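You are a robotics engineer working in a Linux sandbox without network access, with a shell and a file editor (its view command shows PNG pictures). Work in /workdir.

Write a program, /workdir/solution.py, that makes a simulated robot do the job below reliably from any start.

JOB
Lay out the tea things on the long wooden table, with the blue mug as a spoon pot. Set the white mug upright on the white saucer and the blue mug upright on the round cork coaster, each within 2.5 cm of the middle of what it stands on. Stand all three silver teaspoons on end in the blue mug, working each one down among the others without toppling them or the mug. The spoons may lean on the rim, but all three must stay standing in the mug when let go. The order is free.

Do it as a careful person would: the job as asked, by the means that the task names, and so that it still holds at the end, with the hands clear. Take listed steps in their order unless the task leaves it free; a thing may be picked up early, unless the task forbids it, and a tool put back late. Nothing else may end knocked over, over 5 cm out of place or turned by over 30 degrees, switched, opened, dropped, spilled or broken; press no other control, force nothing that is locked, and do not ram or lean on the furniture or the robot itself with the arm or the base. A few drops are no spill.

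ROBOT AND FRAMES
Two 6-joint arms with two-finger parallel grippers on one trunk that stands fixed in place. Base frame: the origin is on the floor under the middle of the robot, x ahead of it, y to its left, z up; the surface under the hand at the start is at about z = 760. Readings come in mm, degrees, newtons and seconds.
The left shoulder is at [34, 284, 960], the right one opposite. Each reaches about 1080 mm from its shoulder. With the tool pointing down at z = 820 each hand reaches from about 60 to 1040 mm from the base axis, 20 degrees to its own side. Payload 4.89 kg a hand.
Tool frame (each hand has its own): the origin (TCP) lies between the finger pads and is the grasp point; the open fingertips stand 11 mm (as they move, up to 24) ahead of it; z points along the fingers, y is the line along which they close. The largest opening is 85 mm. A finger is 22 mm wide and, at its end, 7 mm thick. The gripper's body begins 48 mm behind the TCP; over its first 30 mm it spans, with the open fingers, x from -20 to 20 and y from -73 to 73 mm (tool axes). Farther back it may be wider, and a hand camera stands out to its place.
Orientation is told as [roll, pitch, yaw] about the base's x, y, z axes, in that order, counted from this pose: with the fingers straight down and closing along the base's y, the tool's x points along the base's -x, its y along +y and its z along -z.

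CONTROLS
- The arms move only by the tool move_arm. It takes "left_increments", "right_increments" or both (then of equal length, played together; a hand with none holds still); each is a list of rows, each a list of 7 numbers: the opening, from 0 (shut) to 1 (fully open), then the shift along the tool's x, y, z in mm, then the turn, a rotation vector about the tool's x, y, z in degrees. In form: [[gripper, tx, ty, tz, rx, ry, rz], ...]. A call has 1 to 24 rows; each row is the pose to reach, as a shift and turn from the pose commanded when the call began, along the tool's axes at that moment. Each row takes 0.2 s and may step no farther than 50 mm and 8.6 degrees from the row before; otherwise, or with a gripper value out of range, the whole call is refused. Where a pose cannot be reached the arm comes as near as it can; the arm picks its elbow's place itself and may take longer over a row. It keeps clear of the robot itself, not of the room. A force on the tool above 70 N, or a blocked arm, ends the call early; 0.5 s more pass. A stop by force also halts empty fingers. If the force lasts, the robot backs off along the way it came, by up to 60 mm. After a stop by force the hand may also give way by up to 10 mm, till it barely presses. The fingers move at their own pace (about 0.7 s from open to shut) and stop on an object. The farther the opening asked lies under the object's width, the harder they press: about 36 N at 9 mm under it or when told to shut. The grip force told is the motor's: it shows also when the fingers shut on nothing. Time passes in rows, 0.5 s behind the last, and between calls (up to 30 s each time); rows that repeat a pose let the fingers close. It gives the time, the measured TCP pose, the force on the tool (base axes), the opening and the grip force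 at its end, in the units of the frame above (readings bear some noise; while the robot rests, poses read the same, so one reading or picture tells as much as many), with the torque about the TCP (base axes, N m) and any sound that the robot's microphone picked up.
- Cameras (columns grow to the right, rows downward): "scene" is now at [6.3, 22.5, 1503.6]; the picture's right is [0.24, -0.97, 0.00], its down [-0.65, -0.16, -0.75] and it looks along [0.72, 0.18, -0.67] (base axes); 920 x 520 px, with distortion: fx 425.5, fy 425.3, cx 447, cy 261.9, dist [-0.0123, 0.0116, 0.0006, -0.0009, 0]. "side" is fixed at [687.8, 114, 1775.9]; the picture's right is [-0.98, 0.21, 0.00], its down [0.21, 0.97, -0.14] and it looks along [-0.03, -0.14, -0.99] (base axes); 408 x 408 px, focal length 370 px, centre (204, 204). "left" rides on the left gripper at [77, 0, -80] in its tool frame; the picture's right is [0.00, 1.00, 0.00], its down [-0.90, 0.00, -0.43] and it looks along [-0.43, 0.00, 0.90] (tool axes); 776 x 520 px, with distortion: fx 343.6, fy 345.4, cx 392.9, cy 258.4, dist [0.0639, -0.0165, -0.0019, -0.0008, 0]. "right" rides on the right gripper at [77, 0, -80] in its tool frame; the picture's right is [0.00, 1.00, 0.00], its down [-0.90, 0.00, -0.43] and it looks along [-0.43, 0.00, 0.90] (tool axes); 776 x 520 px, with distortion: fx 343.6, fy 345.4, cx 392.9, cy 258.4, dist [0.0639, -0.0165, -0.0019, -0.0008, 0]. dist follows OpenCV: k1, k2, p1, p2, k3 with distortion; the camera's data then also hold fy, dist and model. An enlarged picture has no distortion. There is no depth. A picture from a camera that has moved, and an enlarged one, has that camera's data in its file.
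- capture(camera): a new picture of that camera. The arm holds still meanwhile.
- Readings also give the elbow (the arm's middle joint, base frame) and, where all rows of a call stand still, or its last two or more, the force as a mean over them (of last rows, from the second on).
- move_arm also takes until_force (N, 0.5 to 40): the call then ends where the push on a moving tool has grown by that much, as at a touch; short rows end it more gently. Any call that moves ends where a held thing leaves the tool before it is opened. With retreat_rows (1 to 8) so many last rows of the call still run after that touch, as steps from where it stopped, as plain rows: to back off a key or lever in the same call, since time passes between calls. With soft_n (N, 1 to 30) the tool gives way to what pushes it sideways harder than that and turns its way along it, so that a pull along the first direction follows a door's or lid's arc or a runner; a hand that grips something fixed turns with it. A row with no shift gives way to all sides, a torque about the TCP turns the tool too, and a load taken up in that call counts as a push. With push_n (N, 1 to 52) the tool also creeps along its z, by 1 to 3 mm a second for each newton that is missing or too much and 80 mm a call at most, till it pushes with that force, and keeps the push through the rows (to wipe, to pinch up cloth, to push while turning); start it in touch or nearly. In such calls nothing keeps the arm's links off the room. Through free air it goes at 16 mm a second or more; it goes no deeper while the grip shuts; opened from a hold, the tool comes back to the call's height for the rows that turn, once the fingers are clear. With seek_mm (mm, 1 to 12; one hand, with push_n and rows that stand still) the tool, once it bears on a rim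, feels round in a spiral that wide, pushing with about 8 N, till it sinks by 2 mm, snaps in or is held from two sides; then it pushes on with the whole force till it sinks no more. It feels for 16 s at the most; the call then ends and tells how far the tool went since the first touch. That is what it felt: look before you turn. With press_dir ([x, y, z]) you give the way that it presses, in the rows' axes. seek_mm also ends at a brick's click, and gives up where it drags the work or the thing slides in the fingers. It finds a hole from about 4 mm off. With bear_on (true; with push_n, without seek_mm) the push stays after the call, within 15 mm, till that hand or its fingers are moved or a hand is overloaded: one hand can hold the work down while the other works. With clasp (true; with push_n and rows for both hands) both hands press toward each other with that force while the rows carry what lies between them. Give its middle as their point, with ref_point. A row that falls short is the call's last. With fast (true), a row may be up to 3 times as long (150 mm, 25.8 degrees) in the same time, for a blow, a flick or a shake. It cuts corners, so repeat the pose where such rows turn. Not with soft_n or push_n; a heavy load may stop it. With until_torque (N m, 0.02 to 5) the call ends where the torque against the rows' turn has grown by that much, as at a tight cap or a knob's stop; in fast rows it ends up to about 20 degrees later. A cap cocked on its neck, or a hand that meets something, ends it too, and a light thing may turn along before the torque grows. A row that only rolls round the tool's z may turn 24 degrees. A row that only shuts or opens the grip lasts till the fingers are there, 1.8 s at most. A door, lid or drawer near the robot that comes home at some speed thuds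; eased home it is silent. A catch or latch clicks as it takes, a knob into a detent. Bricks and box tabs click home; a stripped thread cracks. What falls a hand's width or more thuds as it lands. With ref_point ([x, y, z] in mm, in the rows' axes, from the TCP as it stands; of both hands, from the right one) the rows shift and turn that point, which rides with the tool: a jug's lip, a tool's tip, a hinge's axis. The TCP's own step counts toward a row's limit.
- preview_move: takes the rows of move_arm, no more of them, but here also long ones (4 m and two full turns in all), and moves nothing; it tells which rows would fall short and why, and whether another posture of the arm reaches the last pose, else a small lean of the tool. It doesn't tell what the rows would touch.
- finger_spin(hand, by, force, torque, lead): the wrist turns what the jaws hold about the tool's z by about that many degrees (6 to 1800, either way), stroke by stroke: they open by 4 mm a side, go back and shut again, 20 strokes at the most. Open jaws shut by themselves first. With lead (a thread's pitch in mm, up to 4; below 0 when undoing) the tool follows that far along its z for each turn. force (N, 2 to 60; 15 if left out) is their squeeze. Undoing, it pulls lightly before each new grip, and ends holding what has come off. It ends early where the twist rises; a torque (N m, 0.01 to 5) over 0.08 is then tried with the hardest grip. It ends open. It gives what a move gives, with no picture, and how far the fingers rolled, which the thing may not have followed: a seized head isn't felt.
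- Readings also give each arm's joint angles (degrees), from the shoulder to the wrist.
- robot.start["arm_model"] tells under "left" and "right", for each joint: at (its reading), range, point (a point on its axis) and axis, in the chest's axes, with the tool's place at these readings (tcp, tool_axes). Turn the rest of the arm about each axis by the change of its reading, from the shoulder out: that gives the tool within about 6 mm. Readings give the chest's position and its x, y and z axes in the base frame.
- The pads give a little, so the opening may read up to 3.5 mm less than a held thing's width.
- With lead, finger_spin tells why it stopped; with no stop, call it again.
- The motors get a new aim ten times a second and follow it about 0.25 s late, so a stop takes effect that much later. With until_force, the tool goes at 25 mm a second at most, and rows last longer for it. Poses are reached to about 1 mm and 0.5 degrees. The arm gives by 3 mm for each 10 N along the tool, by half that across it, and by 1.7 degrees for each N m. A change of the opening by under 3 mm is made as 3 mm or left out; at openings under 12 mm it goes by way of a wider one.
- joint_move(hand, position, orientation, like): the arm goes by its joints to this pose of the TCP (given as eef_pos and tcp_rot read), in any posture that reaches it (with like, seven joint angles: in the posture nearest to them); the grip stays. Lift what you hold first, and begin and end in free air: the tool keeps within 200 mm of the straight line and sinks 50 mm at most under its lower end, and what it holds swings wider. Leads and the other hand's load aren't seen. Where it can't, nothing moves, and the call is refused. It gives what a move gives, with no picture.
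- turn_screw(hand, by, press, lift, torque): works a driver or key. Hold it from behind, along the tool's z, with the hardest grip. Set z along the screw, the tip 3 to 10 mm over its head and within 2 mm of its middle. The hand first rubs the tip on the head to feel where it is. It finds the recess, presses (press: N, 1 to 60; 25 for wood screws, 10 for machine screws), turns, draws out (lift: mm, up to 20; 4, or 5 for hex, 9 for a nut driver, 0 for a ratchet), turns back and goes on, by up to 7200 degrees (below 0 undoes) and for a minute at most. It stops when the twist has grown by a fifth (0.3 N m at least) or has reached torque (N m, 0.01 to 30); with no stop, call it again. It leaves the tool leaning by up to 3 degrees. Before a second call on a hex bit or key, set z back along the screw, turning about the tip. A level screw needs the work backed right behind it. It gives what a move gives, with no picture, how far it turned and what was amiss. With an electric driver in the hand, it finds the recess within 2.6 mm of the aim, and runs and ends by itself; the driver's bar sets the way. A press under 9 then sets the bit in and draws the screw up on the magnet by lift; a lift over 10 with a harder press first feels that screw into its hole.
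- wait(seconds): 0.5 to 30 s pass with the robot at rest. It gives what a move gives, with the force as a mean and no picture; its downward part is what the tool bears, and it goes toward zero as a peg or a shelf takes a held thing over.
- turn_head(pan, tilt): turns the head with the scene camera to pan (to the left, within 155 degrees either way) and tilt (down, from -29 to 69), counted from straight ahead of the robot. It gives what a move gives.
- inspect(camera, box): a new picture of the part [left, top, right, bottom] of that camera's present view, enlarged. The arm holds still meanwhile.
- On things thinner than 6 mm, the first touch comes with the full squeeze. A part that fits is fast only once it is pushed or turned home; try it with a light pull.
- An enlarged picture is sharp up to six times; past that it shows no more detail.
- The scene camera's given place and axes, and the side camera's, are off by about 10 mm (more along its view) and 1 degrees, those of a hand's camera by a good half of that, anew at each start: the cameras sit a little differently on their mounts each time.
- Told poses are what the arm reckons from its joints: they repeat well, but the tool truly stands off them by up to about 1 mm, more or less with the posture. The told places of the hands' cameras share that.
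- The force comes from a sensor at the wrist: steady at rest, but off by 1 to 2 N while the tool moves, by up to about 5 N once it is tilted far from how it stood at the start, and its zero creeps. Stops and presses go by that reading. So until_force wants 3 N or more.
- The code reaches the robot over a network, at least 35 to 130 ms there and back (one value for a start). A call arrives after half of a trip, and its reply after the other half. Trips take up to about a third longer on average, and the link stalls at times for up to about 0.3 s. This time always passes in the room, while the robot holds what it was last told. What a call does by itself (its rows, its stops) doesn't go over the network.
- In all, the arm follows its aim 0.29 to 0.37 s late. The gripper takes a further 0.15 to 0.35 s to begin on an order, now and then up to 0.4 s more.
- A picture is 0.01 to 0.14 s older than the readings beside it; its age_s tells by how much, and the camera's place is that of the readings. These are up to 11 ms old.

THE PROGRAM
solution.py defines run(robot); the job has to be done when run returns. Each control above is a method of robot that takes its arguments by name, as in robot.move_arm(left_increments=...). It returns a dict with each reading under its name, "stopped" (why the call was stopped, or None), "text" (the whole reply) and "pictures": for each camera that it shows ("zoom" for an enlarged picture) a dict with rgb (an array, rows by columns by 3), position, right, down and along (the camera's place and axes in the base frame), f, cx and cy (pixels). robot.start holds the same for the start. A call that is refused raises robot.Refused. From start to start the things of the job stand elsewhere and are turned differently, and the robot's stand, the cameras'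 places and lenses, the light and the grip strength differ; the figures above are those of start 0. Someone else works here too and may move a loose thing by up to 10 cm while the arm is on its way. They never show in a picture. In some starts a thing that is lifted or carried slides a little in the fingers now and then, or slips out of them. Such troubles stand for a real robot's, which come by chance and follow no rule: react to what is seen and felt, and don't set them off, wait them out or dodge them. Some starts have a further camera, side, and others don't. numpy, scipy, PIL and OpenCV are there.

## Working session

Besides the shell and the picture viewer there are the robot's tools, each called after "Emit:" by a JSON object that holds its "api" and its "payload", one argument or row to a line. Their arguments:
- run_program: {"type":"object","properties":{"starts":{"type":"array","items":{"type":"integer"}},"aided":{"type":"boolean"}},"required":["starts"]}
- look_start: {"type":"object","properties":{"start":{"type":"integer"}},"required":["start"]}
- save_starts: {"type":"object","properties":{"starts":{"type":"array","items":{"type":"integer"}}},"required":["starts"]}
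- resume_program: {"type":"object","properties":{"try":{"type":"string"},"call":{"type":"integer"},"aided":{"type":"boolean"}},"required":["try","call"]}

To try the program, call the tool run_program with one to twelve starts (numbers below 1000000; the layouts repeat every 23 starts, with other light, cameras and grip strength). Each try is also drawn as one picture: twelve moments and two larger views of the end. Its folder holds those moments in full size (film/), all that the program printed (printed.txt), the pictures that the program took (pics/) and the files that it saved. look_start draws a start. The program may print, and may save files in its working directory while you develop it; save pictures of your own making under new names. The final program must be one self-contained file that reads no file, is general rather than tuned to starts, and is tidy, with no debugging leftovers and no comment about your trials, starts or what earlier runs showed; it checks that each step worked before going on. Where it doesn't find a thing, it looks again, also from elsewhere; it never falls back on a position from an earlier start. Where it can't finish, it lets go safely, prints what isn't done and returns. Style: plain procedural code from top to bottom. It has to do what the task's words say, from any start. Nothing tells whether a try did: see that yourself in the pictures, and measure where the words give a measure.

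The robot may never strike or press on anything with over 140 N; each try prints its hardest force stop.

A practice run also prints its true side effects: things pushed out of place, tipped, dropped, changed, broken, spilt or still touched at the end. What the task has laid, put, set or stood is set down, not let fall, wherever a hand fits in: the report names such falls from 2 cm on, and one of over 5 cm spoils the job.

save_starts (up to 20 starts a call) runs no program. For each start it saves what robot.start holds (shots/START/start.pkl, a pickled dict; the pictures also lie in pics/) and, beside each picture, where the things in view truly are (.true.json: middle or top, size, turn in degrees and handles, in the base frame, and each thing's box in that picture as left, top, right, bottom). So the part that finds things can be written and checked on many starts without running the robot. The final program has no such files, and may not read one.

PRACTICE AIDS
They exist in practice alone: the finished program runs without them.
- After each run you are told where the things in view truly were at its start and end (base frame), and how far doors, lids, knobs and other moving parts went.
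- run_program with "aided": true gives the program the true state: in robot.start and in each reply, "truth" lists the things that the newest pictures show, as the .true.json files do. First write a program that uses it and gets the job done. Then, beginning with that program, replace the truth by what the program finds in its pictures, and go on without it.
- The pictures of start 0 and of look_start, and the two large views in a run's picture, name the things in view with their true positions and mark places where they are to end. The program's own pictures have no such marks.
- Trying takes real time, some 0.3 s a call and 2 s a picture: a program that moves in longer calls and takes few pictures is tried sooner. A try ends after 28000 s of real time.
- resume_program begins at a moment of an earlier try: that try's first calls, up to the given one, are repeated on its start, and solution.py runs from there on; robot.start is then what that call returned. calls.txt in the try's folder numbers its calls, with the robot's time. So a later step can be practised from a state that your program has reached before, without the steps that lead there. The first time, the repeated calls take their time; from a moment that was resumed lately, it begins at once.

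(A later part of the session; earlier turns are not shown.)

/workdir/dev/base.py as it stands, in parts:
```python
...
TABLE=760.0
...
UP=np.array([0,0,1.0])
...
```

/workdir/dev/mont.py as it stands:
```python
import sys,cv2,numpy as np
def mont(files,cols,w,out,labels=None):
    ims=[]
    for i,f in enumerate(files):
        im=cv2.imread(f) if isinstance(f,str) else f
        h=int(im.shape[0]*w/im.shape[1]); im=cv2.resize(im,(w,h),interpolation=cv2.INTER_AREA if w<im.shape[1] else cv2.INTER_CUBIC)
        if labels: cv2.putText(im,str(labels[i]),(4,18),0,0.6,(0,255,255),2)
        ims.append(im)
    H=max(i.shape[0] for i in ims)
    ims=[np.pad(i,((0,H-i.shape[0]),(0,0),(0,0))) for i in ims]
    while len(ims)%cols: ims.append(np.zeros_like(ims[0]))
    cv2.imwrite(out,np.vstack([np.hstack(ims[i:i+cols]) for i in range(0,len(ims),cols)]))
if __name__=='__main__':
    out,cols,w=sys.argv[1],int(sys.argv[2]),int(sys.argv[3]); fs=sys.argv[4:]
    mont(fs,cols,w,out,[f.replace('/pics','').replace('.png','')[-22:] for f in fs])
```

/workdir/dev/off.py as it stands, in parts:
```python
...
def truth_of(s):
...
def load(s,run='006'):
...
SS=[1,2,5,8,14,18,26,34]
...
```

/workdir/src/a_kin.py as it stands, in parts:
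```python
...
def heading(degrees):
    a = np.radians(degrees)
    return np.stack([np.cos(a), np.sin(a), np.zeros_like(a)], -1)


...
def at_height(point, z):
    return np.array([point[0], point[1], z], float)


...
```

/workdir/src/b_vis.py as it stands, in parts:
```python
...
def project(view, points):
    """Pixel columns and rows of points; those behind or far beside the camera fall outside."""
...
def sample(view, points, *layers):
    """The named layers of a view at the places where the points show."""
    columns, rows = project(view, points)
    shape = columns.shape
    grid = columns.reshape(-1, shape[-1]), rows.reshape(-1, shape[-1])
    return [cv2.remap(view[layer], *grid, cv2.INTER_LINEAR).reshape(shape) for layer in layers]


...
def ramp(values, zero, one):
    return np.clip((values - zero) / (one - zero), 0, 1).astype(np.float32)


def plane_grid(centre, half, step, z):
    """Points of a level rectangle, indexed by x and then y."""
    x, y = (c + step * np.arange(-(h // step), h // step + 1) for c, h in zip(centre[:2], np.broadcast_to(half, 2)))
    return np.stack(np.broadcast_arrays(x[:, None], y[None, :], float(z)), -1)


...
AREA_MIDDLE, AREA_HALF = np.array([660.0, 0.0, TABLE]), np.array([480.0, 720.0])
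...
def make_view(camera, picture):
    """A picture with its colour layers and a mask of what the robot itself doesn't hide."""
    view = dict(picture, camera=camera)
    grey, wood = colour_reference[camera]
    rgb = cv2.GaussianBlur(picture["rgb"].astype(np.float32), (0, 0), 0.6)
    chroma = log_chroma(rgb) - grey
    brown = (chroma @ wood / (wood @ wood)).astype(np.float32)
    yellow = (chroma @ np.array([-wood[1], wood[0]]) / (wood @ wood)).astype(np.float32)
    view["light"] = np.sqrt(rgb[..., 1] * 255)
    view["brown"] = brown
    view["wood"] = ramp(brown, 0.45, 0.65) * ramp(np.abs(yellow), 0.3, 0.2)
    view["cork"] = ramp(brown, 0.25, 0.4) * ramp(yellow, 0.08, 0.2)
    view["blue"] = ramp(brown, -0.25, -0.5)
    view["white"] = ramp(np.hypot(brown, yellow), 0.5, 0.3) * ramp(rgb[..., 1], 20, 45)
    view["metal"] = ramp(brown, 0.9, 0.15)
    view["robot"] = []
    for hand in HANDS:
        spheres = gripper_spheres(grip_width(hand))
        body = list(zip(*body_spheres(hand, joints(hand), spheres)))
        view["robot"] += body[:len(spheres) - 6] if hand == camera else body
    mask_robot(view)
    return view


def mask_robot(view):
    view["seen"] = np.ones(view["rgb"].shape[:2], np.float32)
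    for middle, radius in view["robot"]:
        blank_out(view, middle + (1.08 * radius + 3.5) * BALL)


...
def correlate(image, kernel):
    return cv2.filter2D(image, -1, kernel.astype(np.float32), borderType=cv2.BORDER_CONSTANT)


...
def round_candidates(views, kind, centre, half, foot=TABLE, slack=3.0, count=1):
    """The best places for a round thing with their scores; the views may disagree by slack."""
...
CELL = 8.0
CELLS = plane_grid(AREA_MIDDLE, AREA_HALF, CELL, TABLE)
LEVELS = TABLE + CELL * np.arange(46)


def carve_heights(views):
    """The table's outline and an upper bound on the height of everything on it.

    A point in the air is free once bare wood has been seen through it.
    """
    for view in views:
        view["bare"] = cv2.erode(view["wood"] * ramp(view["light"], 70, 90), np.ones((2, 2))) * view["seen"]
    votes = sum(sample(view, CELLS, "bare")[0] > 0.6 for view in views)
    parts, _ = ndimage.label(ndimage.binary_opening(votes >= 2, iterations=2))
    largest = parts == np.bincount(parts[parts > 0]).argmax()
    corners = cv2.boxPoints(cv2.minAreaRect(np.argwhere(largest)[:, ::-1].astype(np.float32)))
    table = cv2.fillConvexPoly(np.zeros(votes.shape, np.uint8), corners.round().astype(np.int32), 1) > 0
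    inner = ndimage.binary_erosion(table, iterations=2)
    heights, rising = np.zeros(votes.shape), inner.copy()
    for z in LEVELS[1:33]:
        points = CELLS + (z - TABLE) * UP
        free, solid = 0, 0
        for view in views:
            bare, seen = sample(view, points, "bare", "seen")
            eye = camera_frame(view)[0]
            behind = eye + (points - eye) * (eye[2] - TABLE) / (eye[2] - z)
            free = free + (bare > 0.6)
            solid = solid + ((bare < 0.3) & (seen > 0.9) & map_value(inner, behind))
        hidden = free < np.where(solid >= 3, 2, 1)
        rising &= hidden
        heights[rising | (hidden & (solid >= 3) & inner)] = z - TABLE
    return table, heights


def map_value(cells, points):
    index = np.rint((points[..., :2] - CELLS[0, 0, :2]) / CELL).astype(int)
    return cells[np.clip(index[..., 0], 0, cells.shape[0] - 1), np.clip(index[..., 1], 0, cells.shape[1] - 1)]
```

View /workdir/dev/m1.png

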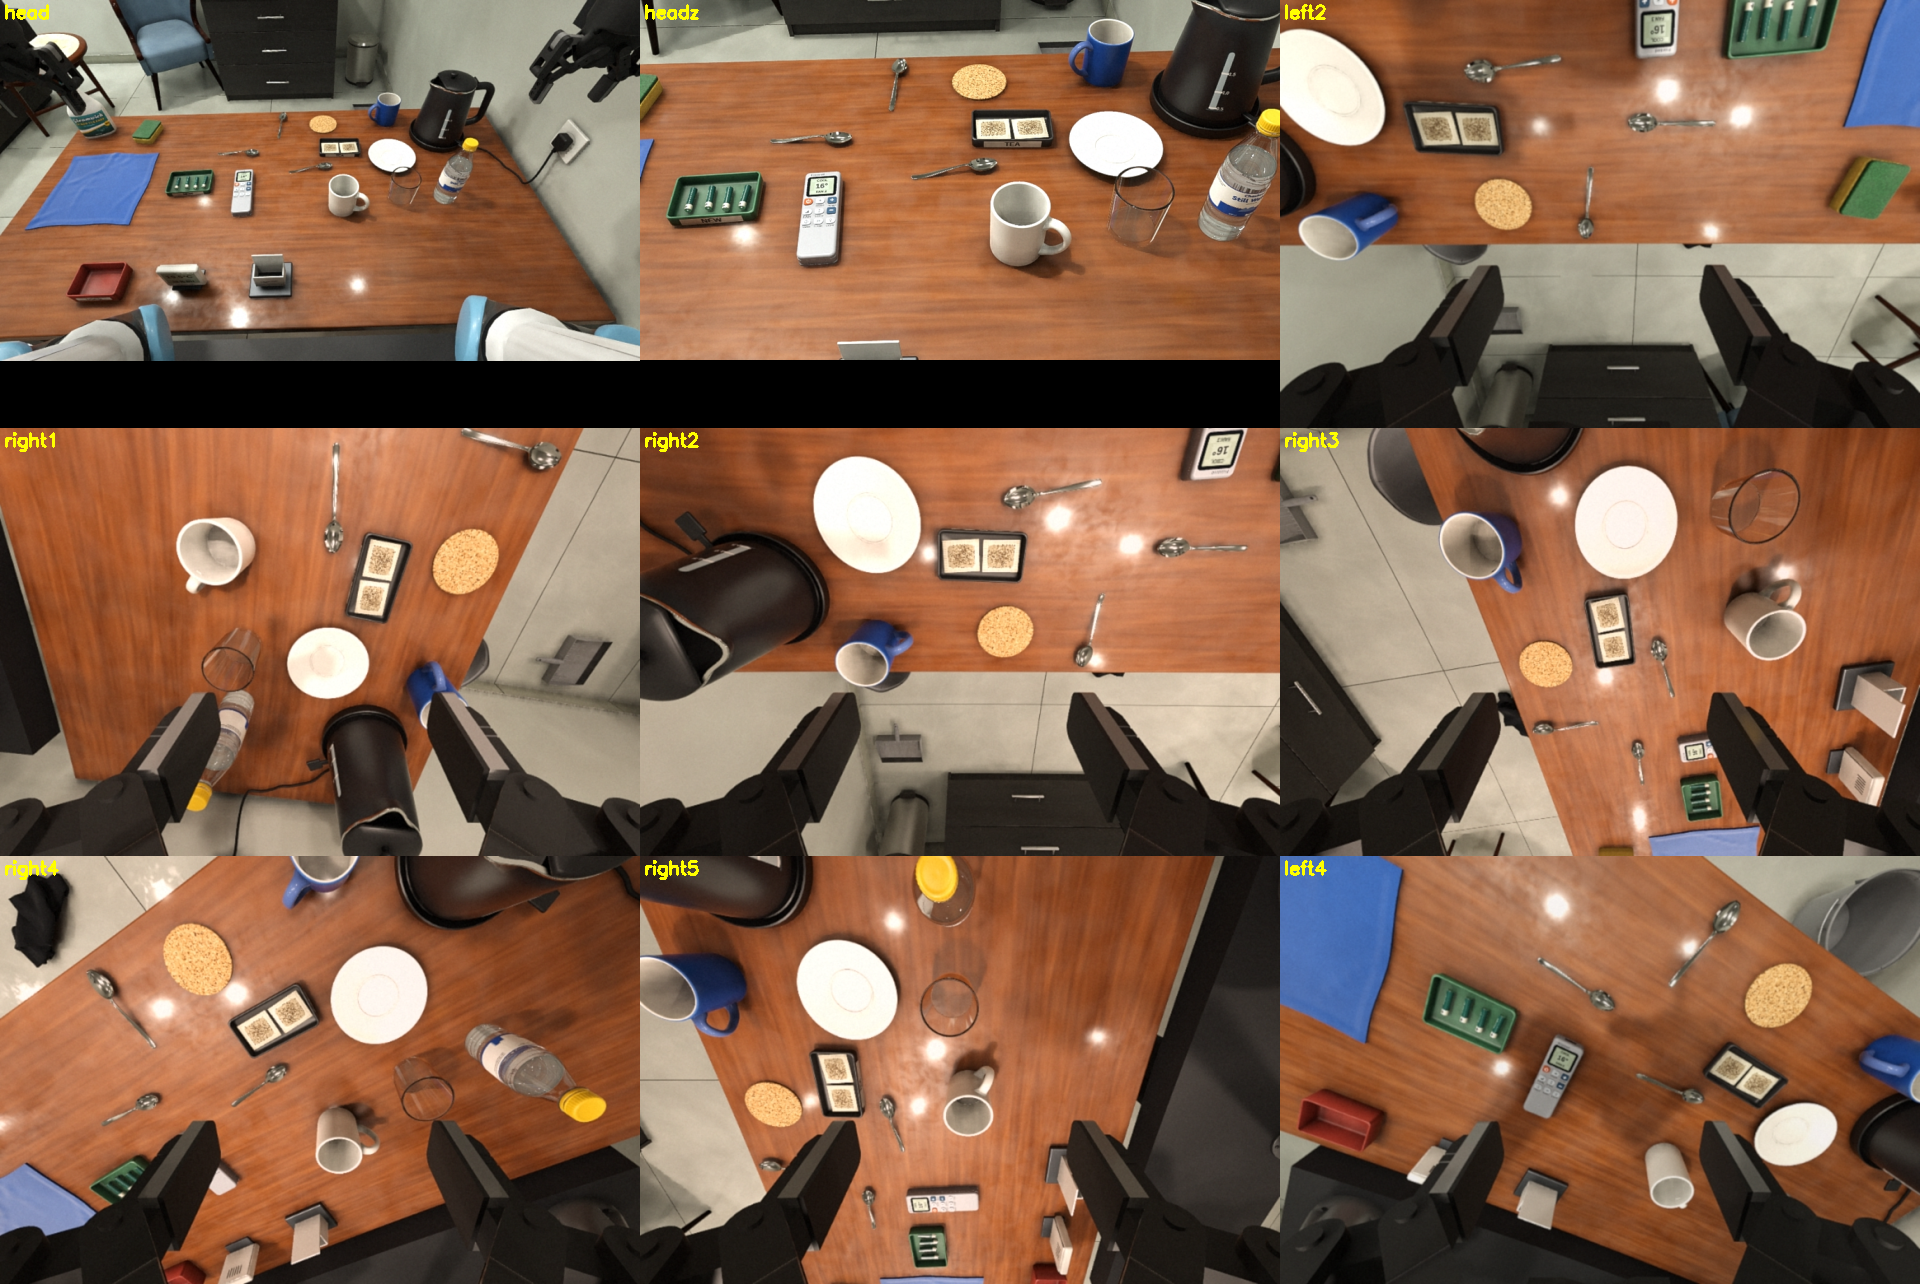

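```bash
cd /workdir; cat > dev/t4.py <<'EOF'
exec(open('dev/off.py').read())
CAL=pickle.load(open('dev/cal.pkl','rb'))
def carve(views):
    for view in views:
        view["bare"] = cv2.erode(view["wood"] * ramp(view["light"], 70, 90), np.ones((2, 2))) * view["seen"]
    votes = sum(sample(view, CELLS, "bare")[0] > 0.6 for view in views)
    parts, _ = ndimage.label(ndimage.binary_opening(votes >= 2, iterations=2))
    largest = parts == np.bincount(parts[parts > 0]).argmax()
    corners = cv2.boxPoints(cv2.minAreaRect(np.argwhere(largest)[:, ::-1].astype(np.float32)))
    table = cv2.fillConvexPoly(np.zeros(votes.shape, np.uint8), corners.round().astype(np.int32), 1) > 0
    inner = ndimage.binary_erosion(table, iterations=2)
    heights, rising = np.zeros(votes.shape), inner.copy()
    for z in LEVELS[1:31]:
        points = CELLS + (z - TABLE) * UP
        rising &= sum(sample(view, points, "bare")[0] > 0.6 for view in views)<1
        heights[rising] = z - TABLE
    return table, heights
ims=[]
for s in SS:
    V=load(s); mount_error.update(CAL[s]); views=list(V.values())
    for v in views: mask_robot(v)
    table,H=carve(views)
    im=cv2.applyColorMap(np.clip(H,0,255).astype(np.uint8),cv2.COLORMAP_TURBO); im[~table]=128; im[table&(H==0)]=0
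    ims.append(cv2.resize(im[::-1,::-1],None,fx=3,fy=3,interpolation=0))
mont(ims,3,543,'dev/m1.png',SS)
EOF
rm -f dev/m1.png; python dev/t4.py
```

```text
(no output)
```

View /workdir/dev/m1.png

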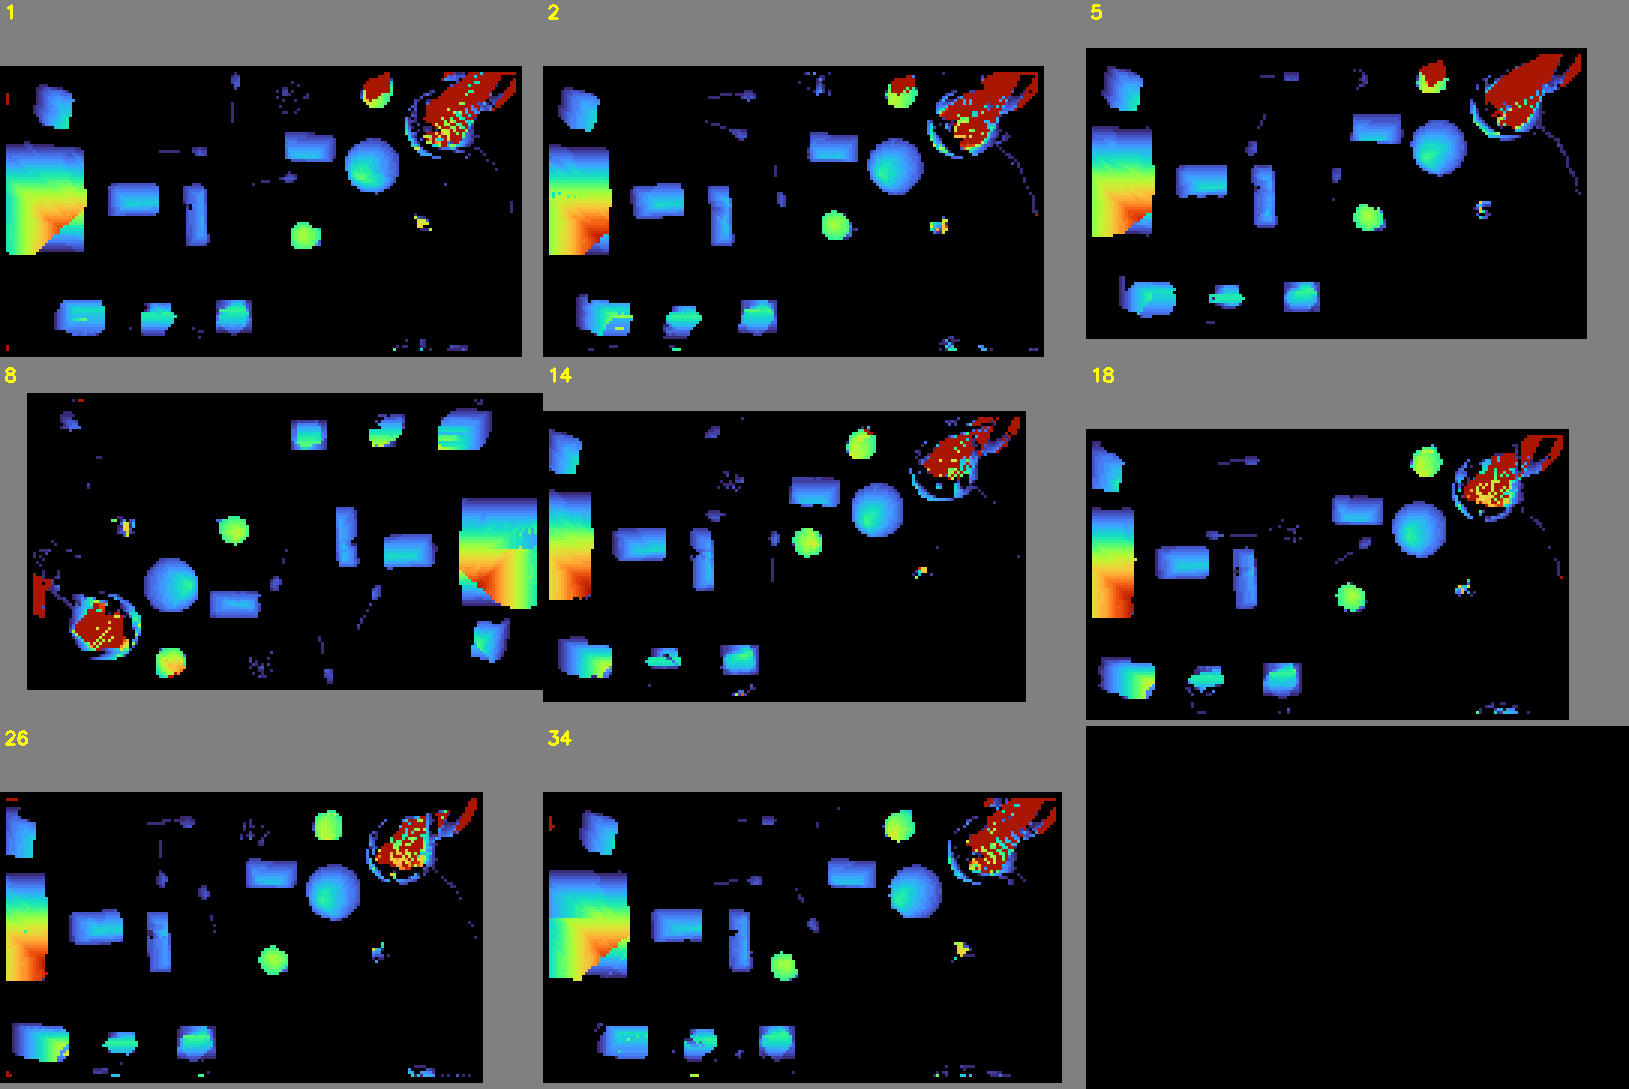

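```bash
cd /workdir; python - <<'EOF'
import json,glob
for s in (1,8,14):
    seen={}
    for f in glob.glob(f'shots/{s}/pics/*.true.json'):
        for t in json.load(open(f))['things']:
            t=dict(t); t.pop('box',None); seen[json.dumps(t)]=1
    print(s)
    for k in seen:
        if s==1 or 'kettle' in k or 'bottle' in k: print('  ',k[:260])
EOF
```

```text
1
   {"name": "mug", "centre": [505.0, -104.0, 807.0], "size": [116.0, 78.0, 95.0], "yaw": -120.0, "tilt": 0, "foot_top_z": [760.0, 855.0], "handles": [[478.0, -150.0, 815.0]]}
   {"name": "saucer", "top": [700.0, -265.0, 766.0], "size": [70.0, 70.0], "yaw": -90.0}
   {"name": "mug", "centre": [891.0, -264.0, 807.0], "size": [116.0, 78.0, 95.0], "yaw": 110.0, "tilt": 0, "foot_top_z": [760.0, 855.0], "handles": [[873.0, -214.0, 815.0]]}
   {"name": "coaster", "top": [883.0, -52.0, 766.0], "size": [80.0, 80.0], "yaw": 20.0}
   {"name": "teaspoon", "centre": [881.0, 101.0, 767.0], "size": [140.0, 29.0, 14.0], "yaw": -6.0, "tilt": 0, "foot_top_z": [760.0, 774.0], "handles": [[862.0, 103.0, 767.0]]}
   {"name": "mug", "top": [897.0, -281.0, 767.0], "size": [51.0, 51.0], "yaw": 110.0}
   {"name": "teaspoon", "centre": [662.0, -1.0, 767.0], "size": [140.0, 29.0, 14.0], "yaw": -81.0, "tilt": 0, "foot_top_z": [760.0, 774.0], "handles": [[659.0, 18.0, 767.0]]}
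   {"name": "teaspoon", "centre": [741.0, 239.0, 767.0], "size": [140.0, 29.0, 14.0], "yaw": -92.0, "tilt": 0, "foot_top_z": [760.0, 774.0], "handles": [[742.0, 258.0, 767.0]]}
   {"name": "lid", "centre": [540.0, -390.0, 970.0], "size": [32.0, 32.0, 13.0], "yaw": -80.0, "tilt": 0, "foot_top_z": [963.0, 976.0]}
   {"name": "water bottle", "centre": [540.0, -390.0, 866.0], "size": [64.0, 64.0, 213.0], "yaw": -80.0, "tilt": 0, "foot_top_z": [760.0, 973.0]}
   {"name": "tumbler", "centre": [540.0, -260.0, 806.0], "size": [80.0, 78.0, 92.0], "yaw": -90.0, "tilt": 0, "foot_top_z": [760.0, 852.0]}
   {"name": "kettle lid", "centre": [810.0, -446.0, 975.0], "handles": [[810.0, -429.0, 998.0]], "moves": "turns", "axis": [1.0, 0.0, 0.0], "pivot": [810.0, -504.0, 975.0], "now": -0.0, "shut_open": [0.0, 82.0]}
   {"name": "grey remote plus key", "centre": [590.0, 183.0, 783.0], "handles": [[590.0, 183.0, 784.0]], "moves": "slides", "axis": [0.0, 0.0, -1.0], "now": -0.0, "shut_open": [0.0, 1.0]}
   {"name": "grey remote minus key", "centre": [570.0, 182.0, 783.0], "handles": [[570.0, 182.0, 784.0]], "moves": "slides", "axis": [0.0, 0.0, -1.0], "now": -0.0, "shut_open": [0.0, 1.0]}
   {"name": "grey remote mode key", "centre": [590.0, 201.0, 783.0], "handles": [[590.0, 201.0, 784.0]], "moves": "slides", "axis": [0.0, 0.0, -1.0], "now": -0.0, "shut_open": [0.0, 1.0]}
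   {"name": "grey remote light key", "centre": [551.0, 181.0, 783.0], "handles": [[551.0, 181.0, 784.0]], "moves": "slides", "axis": [0.0, 0.0, -1.0], "now": -0.0, "shut_open": [0.0, 1.0]}
8
   {"name": "kettle lid", "centre": [439.0, 445.0, 975.0], "handles": [[440.0, 429.0, 998.0]], "moves": "turns", "axis": [-1.0, 0.0, 0.0], "pivot": [440.0, 504.0, 975.0], "now": -0.0, "shut_open": [0.0, 82.0]}
   {"name": "water bottle", "centre": [710.0, 390.0, 866.0], "size": [64.0, 64.0, 213.0], "yaw": 100.0, "tilt": 0, "foot_top_z": [760.0, 973.0]}
   {"name": "kettle base plug", "centre": [670.0, 668.0, 930.0], "size": [36.0, 40.0, 43.0], "yaw": 0.0, "tilt": 90, "foot_top_z": [910.0, 950.0]}
   {"name": "kettle", "centre": [440.0, 473.0, 874.0], "size": [219.0, 156.0, 196.0], "yaw": 90.0, "tilt": 0, "foot_top_z": [776.0, 972.0], "handles": [[440.0, 567.0, 889.0]]}
   {"name": "kettle switch", "centre": [537.0, 497.0, 798.0], "handles": [[541.0, 500.0, 802.0]], "moves": "turns", "axis": [-0.5, 0.87, 0.0], "pivot": [503.0, 478.0, 798.0], "now": 0.0, "shut_open": [0.0, 14.0]}
14
```

```bash
cd /workdir; cat > dev/t5.py <<'EOF'
exec(open('dev/off.py').read())
CAL=pickle.load(open('dev/cal.pkl','rb'))
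ims=[]
for s,keys,K in ((1,['headz','right1','right2'],(810,-442)),(8,['head','left0','left5'],(440,442))):
    V=load(s); mount_error.update(CAL[s])
    for k in keys:
        v=V[k]; im=cv2.resize(v['rgb'][...,::-1].copy(),None,fx=1.5,fy=1.5)
        for z,r in ((762,86),(776,86),(790,77),(880,68),(968,59),(985,25)):
            P=np.array([*K,z])+r*heading(np.arange(0,360,10.))
            c,r_=project(v,P)
            for a,b in zip(c,r_): cv2.circle(im,(int(a*1.5),int(b*1.5)),2,(0,255,0),-1)
        ims.append(im)
mont(ims,2,950,'dev/m1.png')
EOF
rm -f dev/m1.png; python dev/t5.py
```

```text
(no output)
```

View /workdir/dev/m1.png

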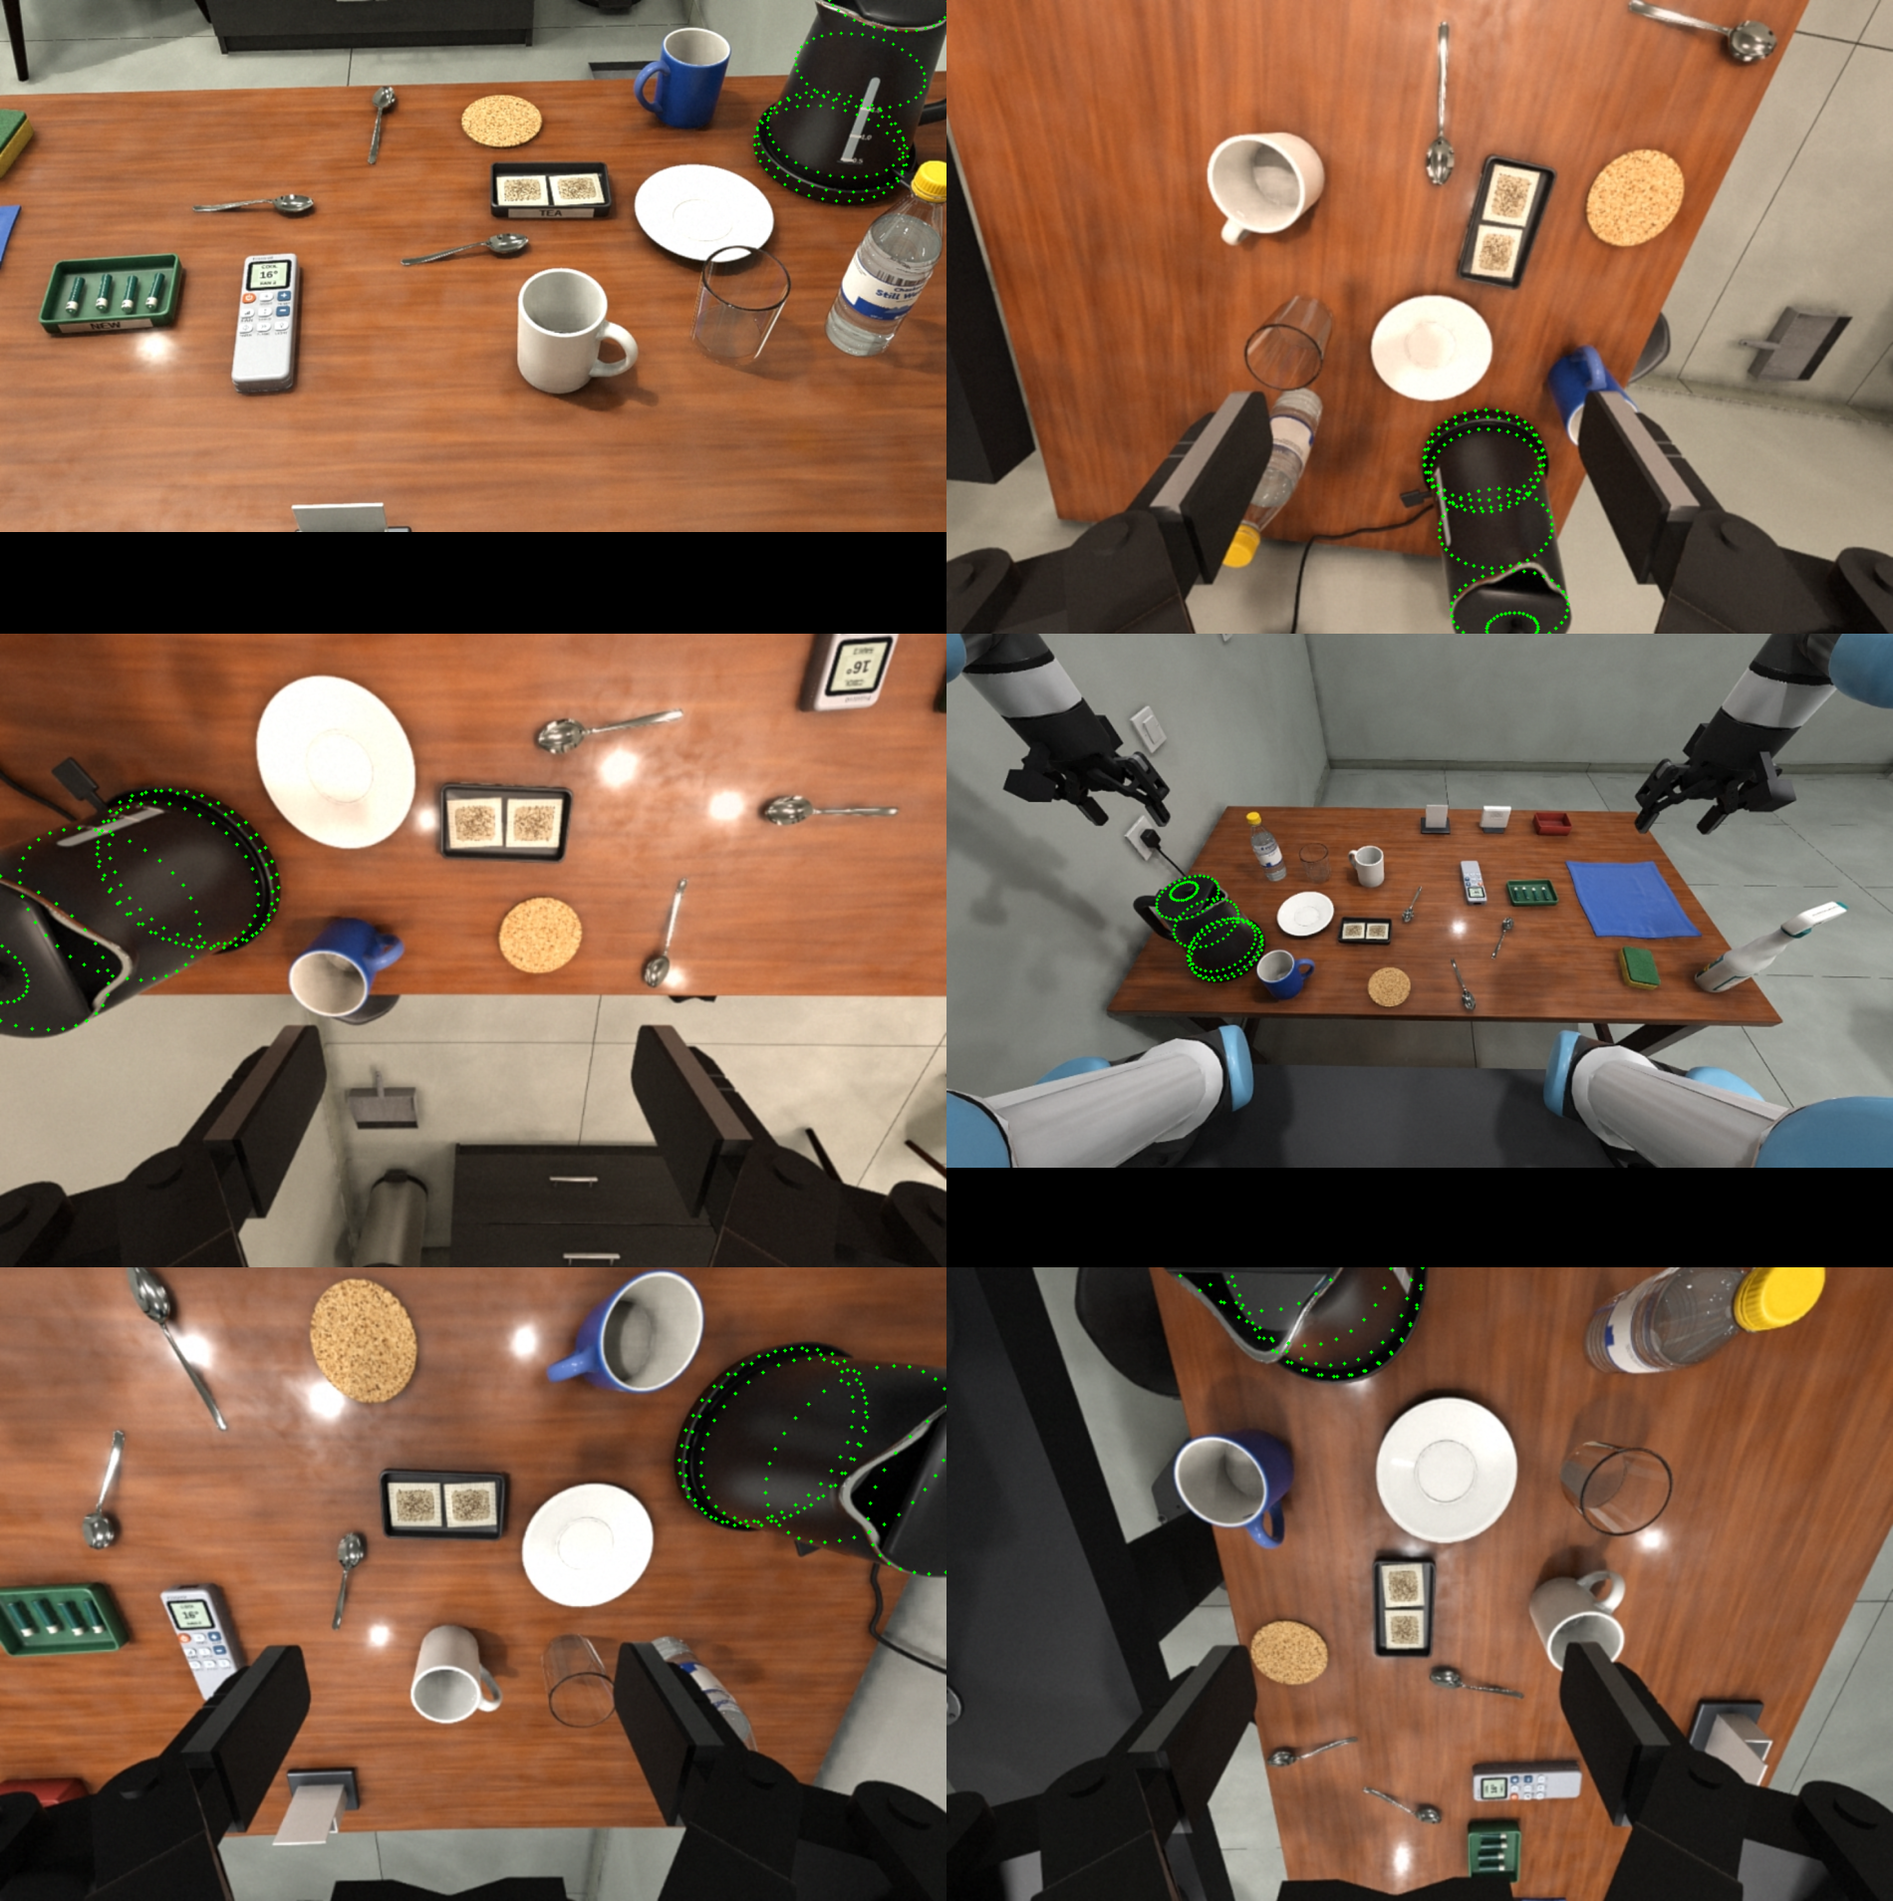

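```bash
cd /workdir; python - <<'EOF'
s=open('src/b_vis.py').read()
i=s.index('def carve_heights'); j=s.index('def map_value')
s=s[:i]+'''def carve_heights(views):
    """The table's outline and an upper bound on the height of what stands on it.

    A point in the air is free once bare wood has been seen through it.
    """
    for view in views:
        view["bare"] = cv2.erode(view["wood"] * (1 - view["dark"]), np.ones((2, 2))) * view["seen"]
    votes = sum(sample(view, CELLS, "bare")[0] > 0.6 for view in views)
    parts, _ = ndimage.label(ndimage.binary_opening(votes >= 2, iterations=2))
    largest = parts == np.bincount(parts[parts > 0]).argmax()
    corners = cv2.boxPoints(cv2.minAreaRect(np.argwhere(largest)[:, ::-1].astype(np.float32)))
    table = cv2.fillConvexPoly(np.zeros(votes.shape, np.uint8), corners.round().astype(np.int32), 1) > 0
    heights, rising = np.zeros(votes.shape), ndimage.binary_erosion(table, iterations=2)
    for height in np.arange(CELL, 248, CELL):
        rising &= sum(sample(view, CELLS + height * UP, "bare")[0] > 0.6 for view in views) == 0
        heights[rising] = height
    return table, heights


def find_upright(views, colour, sections):
    """The best place for an upright thing of one colour, given by heights and radii, and its score."""
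    score = 0.0
    for height, radius in sections:
        grid = plane_grid(AREA_MIDDLE, AREA_HALF, 4.0, TABLE + height)
        layers = [sample(view, grid, colour, "seen") for view in views]
        share = sum(value * seen for value, seen in layers) / np.maximum(sum(seen for _, seen in layers), 2.0)
        disc = np.linalg.norm(plane_grid((0, 0), radius, 4.0, 0), axis=-1) <= radius
        score = score + correlate(share, disc / disc.sum()) / len(sections)
    best = np.unravel_index(score.argmax(), score.shape)
    return at_height(grid[best], TABLE), float(score[best])


'''+s[j:]
s=s.replace('''LEVELS = TABLE + CELL * np.arange(46)
''','')
s=s.replace('''    view["robot"] = []
''','''    view["yellow"] = ramp(yellow, 0.6, 1.0) * ramp(brown, 0.4, 0.7)
    strongest = rgb.max(-1)
    view["dark"] = ramp(strongest / np.percentile(strongest[view["wood"] >= view["wood"].max()], 60), 0.55, 0.4)
    view["robot"] = []
''')
open('src/b_vis.py','w').write(s)
EOF
cat > dev/t4.py <<'EOF'
exec(open('dev/off.py').read())
CAL=pickle.load(open('dev/cal.pkl','rb'))
ims=[]
for s in SS:
    V=load(s); mount_error.update(CAL[s]); views=list(V.values()); T=truth_of(s)
    for v in views: mask_robot(v)
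    t0=time.time()
    table,H=carve_heights(views)
    sa=T['saucer'][0]; sg=-1 if s==8 else 1
    k=find_upright(views,'dark',((10,86),(120,68),(205,58))); b=find_upright(views,'yellow',((210,14),))
    g=round_candidates(views,'glass',AREA_MIDDLE,AREA_HALF,count=3)
    print(s,'kettle',k[0]-(sa+sg*np.array([110,-177,0])),round(k[1],2),'bottle',b[0]-(sa+sg*np.array([-160,-125,0])),round(b[1],2),[(p-(sa+sg*np.array([-160,5,0])),round(c,2)) for p,c in g],round(time.time()-t0,1))
    im=cv2.applyColorMap(np.clip(H,0,255).astype(np.uint8),cv2.COLORMAP_TURBO); im[~table]=128; im[table&(H==0)]=0
    ims.append(cv2.resize(im[::-1,::-1],None,fx=3,fy=3,interpolation=0))
mont(ims,3,400,'dev/m1.png',SS)
EOF
rm -f dev/m1.png; python dev/t4.py
```

```text
1 kettle [ 10. -10.   0.] 0.91 bottle [ 4. -2.  0.] 0.99 [(array([ 0., -2.,  0.]), 0.57), (array([352., -22.,   0.]), 0.17), (array([ 22., 604.,   0.]), 0.13)] 2.4
2 kettle [10. -8.  0.] 0.93 bottle [0. 0. 0.] 1.0 [(array([0., 0., 0.]), 0.49), (array([348., -22.,   0.]), 0.14), (array([ -6., 598.,   0.]), 0.12)] 2.2
5 kettle [12. -8.  0.] 0.92 bottle [-2.  0.  0.] 0.96 [(array([0., 0., 0.]), 0.55), (array([336.,  10.,   0.]), 0.16), (array([-10., 594.,   0.]), 0.13)] 2.1
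8 kettle [4. 2. 0.] 0.91 bottle [-2. -2.  0.] 1.0 [(array([0., 0., 0.]), 0.52), (array([-198.,  264.,    0.]), 0.14), (array([-364.,   20.,    0.]), 0.12)] 1.8
14 kettle [ 12. -10.   0.] 0.89 bottle [ 2. -2.  0.] 0.9 [(array([0., 0., 0.]), 0.56), (array([330.,  32.,   0.]), 0.14), (array([-12., 588.,   0.]), 0.13)] 2.2
18 kettle [  6. -10.   0.] 0.89 bottle [-4.  2.  0.] 0.99 [(array([0., 0., 0.]), 0.55), (array([ -4., 590.,   0.]), 0.14), (array([332., -24.,   0.]), 0.12)] 2.2
26 kettle [ 10. -10.   0.] 0.87 bottle [ 0. -2.  0.] 0.99 [(array([0., 0., 0.]), 0.51), (array([ 434., -242.,    0.]), 0.12), (array([330.,   6.,   0.]), 0.12)] 2.3
34 kettle [ 6. -6.  0.] 0.93 bottle [0. 2. 0.] 0.97 [(array([0., 0., 0.]), 0.57), (array([330.,  34.,   0.]), 0.13), (array([ 24., 602.,   0.]), 0.13)] 2.3
```

View /workdir/dev/m1.png

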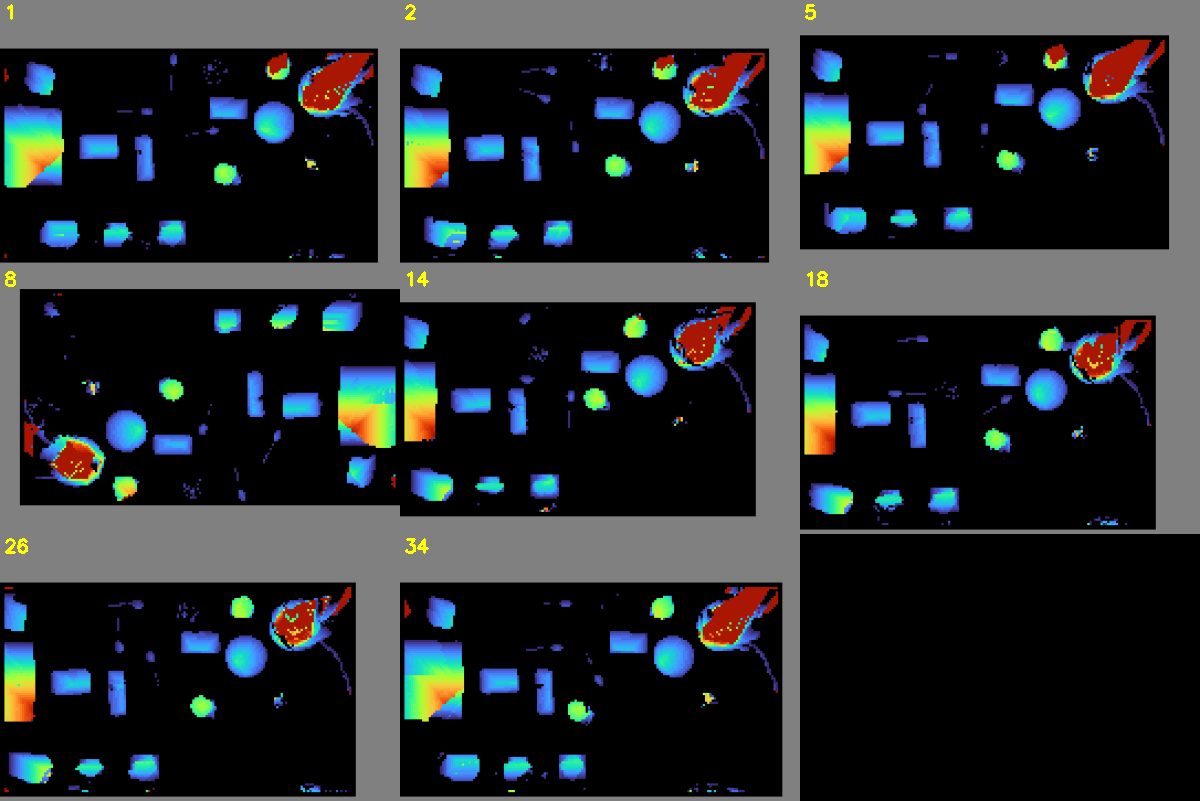

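```bash
cd /workdir; python - <<'EOF'
s=open('src/b_vis.py').read()
s=s.replace('''        disc = np.linalg.norm(plane_grid((0, 0), radius, 4.0, 0), axis=-1) <= radius
        score = score + correlate(share, disc / disc.sum()) / len(sections)
''','''        r = np.linalg.norm(plane_grid((0, 0), radius + 16, 4.0, 0), axis=-1)
        disc, ring = r <= radius, (r > radius + 2) & (r <= radius + 16)
        score = score + correlate(share, disc / disc.sum() - 0.5 * ring / ring.sum()) / len(sections)
''')
open('src/b_vis.py','w').write(s)
import pickle
S=pickle.load(open('shots/0/start.pkl','rb'))
for h in ('left','right'):
    m=S['arm_model'][h]
    print(h, m.keys() if hasattr(m,'keys') else type(m))
    for j in (m['joints'] if 'joints' in m else m): print('  ',j)
EOF
python dev/t4.py | cut -c1-70; cat dev/e3.py; tail -20 runs/005_start0/printed.txt | cut -c1-220; cat runs/005_start0/calls.txt | cut -c1-100 | tail -12
```

```text
left dict_keys(['at', 'range', 'point', 'axis', 'slides', 'tcp', 'tool_axes'])
   at
   range
   point
   axis
   slides
   tcp
   tool_axes
right dict_keys(['at', 'range', 'point', 'axis', 'slides', 'tcp', 'tool_axes'])
   at
   range
   point
   axis
   slides
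   tcp
   tool_axes
1 kettle [ 14. -10.   0.] 0.61 bottle [ 0. -2.  0.] 0.83 [(array([ 0.,
2 kettle [14. -8.  0.] 0.62 bottle [0. 0. 0.] 0.84 [(array([0., 0., 0.
5 kettle [16. -8.  0.] 0.6 bottle [2. 0. 0.] 0.81 [(array([0., 0., 0.]
8 kettle [8. 6. 0.] 0.6 bottle [ 2. -2.  0.] 0.85 [(array([0., 0., 0.]
14 kettle [16. -6.  0.] 0.57 bottle [ 2. -2.  0.] 0.77 [(array([0., 0.
18 kettle [10. -6.  0.] 0.56 bottle [0. 2. 0.] 0.86 [(array([0., 0., 0
26 kettle [ 10. -10.   0.] 0.54 bottle [ 0. -2.  0.] 0.86 [(array([0.,
34 kettle [10. -6.  0.] 0.63 bottle [ 0. -2.  0.] 0.82 [(array([0., 0.
def d2(a): return np.array([np.cos(np.radians(a)),np.sin(np.radians(a)),0])
def run(robot):
    note(robot.start); pics={}
    def cap(c,name,box=None):
        r=note(robot.capture(camera=c) if box is None else robot.inspect(camera=c,box=box))
        k=c if box is None else 'zoom'
        pics[name]=dict(r['pictures'][k],pose=pose(c) if c!='scene' else None)
        print('   ',name,[(t['centre'],t['yaw'],t['tilt'],t['foot_top_z']) for t in r.get('truth',[]) if t['name'] in('mug','teaspoon') and 'centre' in t and t['centre'][2] not in (767,807)])
    GRIP['right']=30/85
    swing(robot,'right',[770,-215,960],ori(60,25))
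    h='left'; M=np.array([912,-7,773.])
    for i,(c,yaw,flip,al,A) in enumerate([((890,222),-90,1,30,-90),((580,60),-4,0,15,20),((763,305),-155,0,0,-35)]):
        c=np.array([*c,TABLE]); d=d2(yaw)
        R=ori(yaw+180,-al) if flip else ori(yaw,al)
        a=np.radians(al); s=20
        g=c-(70-s)*d+UP*(24*np.cos(a)+11*np.sin(a))-d*(24*np.sin(a)-(6*np.cos(a) if al else 0))
        print(ik(h,g,R))
        swing(robot,h,g+[0,0,200],R); grip(robot,h,28)
        line(robot,h,g+[0,0,10],R)
        line(robot,h,g-[0,0,8],R,step=2,until_force=3); show(h,'touch'); print(g)
        p,_=pose(h); line(robot,h,p+[0,0,1.5],R)
        grip(robot,h,0); show(h,'shut'); g,R=pose(h)
        Rs=rot('z',yaw); rel=Rs.T@R; off=Rs.T@(g-(c+70*d+9*UP))
        line(robot,h,g+[0,0,40],R); show(h,'lift'); cap(h,f'lift{i}')
        line(robot,h,g+[0,0,200],R)
        Rs=rot('z',A+180)@rot('y',90-15); R=Rs@rel; g=M+8*d2(A)+Rs@off
        print(ik(h,g+[0,0,115],R))
        swing(robot,h,g+[0,0,115],R); show(h,'above'); cap(h,f'above{i}')
        line(robot,h,g+[0,0,15],R,step=5,until_force=3); show(h,'in')
        line(robot,h,g-[0,0,8],R,step=2,until_force=3); show(h,'touch'); print(g); cap('right',f'in{i}',[230,150,530,350])
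        grip(robot,h,25); cap('right',f'rel{i}',[230,150,530,350])
        p,_=pose(h); line(robot,h,p-40*R[:,2]+[0,0,10],R); line(robot,h,p-60*R[:,2]+[0,0,130],R)
    cap('right','end',[230,150,530,350])
    pickle.dump(pics,open('pics.pkl','wb'))
[9.31104983e+02 2.97929227e-01 8.94415585e+02]
    in1 [([894.0, -8.0, 813.0], -176.0, 0, [766.0, 861.0])]
    rel1 [([894.0, -8.0, 813.0], -176.0, 0, [766.0, 861.0])]
(array([  -3.08458034,   48.09327883,   75.67120923,  123.76448806,
         90.        , -158.08458034]), np.float64(645.5627807091736))
touch left 124.5 [807.7, 326.2, 783.8] [-0.2, -0.2, -155.2] F [0.6, -0.3, 0.2] T [0.05, 0.09, 0.01] w 28.1 0.1 stopped in row 8 (left hand): the force on the tool changed by as much as was asked; the commanded pose now l
[808.31538935 326.13091309 784.        ]
shut left 126.9 [807.8, 326.2, 785.5] [0.4, 0.1, -154.7] F [0.4, 0.2, 0.4] T [-0.04, 0.05, 0.02] w 8.3 36.2 None
lift left 128.0 [807.9, 326.2, 825.5] [0.4, 0.1, -154.7] F [0.8, 0.3, -1.4] T [-0.03, 0.09, -0.01] w 8.3 36.6 None
    lift2 [([894.0, -8.0, 813.0], -176.0, 0, [766.0, 861.0]), ([763.0, 305.0, 809.0], -155.0, 1, [800.0, 817.0])]
(array([ 13.7499899 ,  59.9681899 ,  60.51710329, 194.51143321,
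        69.09960232, 174.57552179]), np.float64(705.8880609663697))
above left 140.3 [930.4, -20.6, 1008.0] [0.4, 75.1, 144.9] F [4.7, 2.0, -1.7] T [-0.35, 0.21, -0.48] w 8.3 35.9 None
    above2 [([894.0, -8.0, 813.0], -176.0, 0, [766.0, 861.0]), ([933.0, -22.0, 956.0], 142.0, 73, [887.0, 1025.0])]
in left 145.3 [931.2, -19.8, 907.9] [1.7, 75.4, 146.1] F [4.4, 1.7, -1.2] T [-0.31, 0.24, -0.4] w 8.3 35.8 None
touch left 148.2 [930.8, -19.6, 890.8] [2.8, 75.0, 147.7] F [5.2, 1.9, -0.6] T [-0.31, 0.23, -0.49] w 8.3 35.6 stopped in row 11 (left hand): the force on the tool changed by as much as was asked; the commanded pose now 
[931.00721777 -19.96665906 892.75863062]
    in2 [([894.0, -8.0, 813.0], -176.0, 0, [766.0, 861.0]), ([933.0, -21.0, 839.0], 144.0, 72, [770.0, 908.0])]
    rel2 [([894.0, -8.0, 813.0], -176.0, 0, [766.0, 861.0]), ([933.0, -21.0, 839.0], 144.0, 72, [770.0, 908.0])]
    end [([894.0, -8.0, 813.0], -176.0, 0, [766.0, 861.0]), ([933.0, -21.0, 839.0], 144.0, 72, [770.0, 908.0])]
73 130.0 s move_arm
74 135.6 s move_arm
75 140.3 s move_arm
76 140.4 s capture
77 145.3 s move_arm
78 148.2 s move_arm
79 148.3 s inspect
80 149.8 s move_arm
81 149.9 s inspect
82 151.0 s move_arm
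83 152.8 s move_arm
84 152.8 s inspect
```

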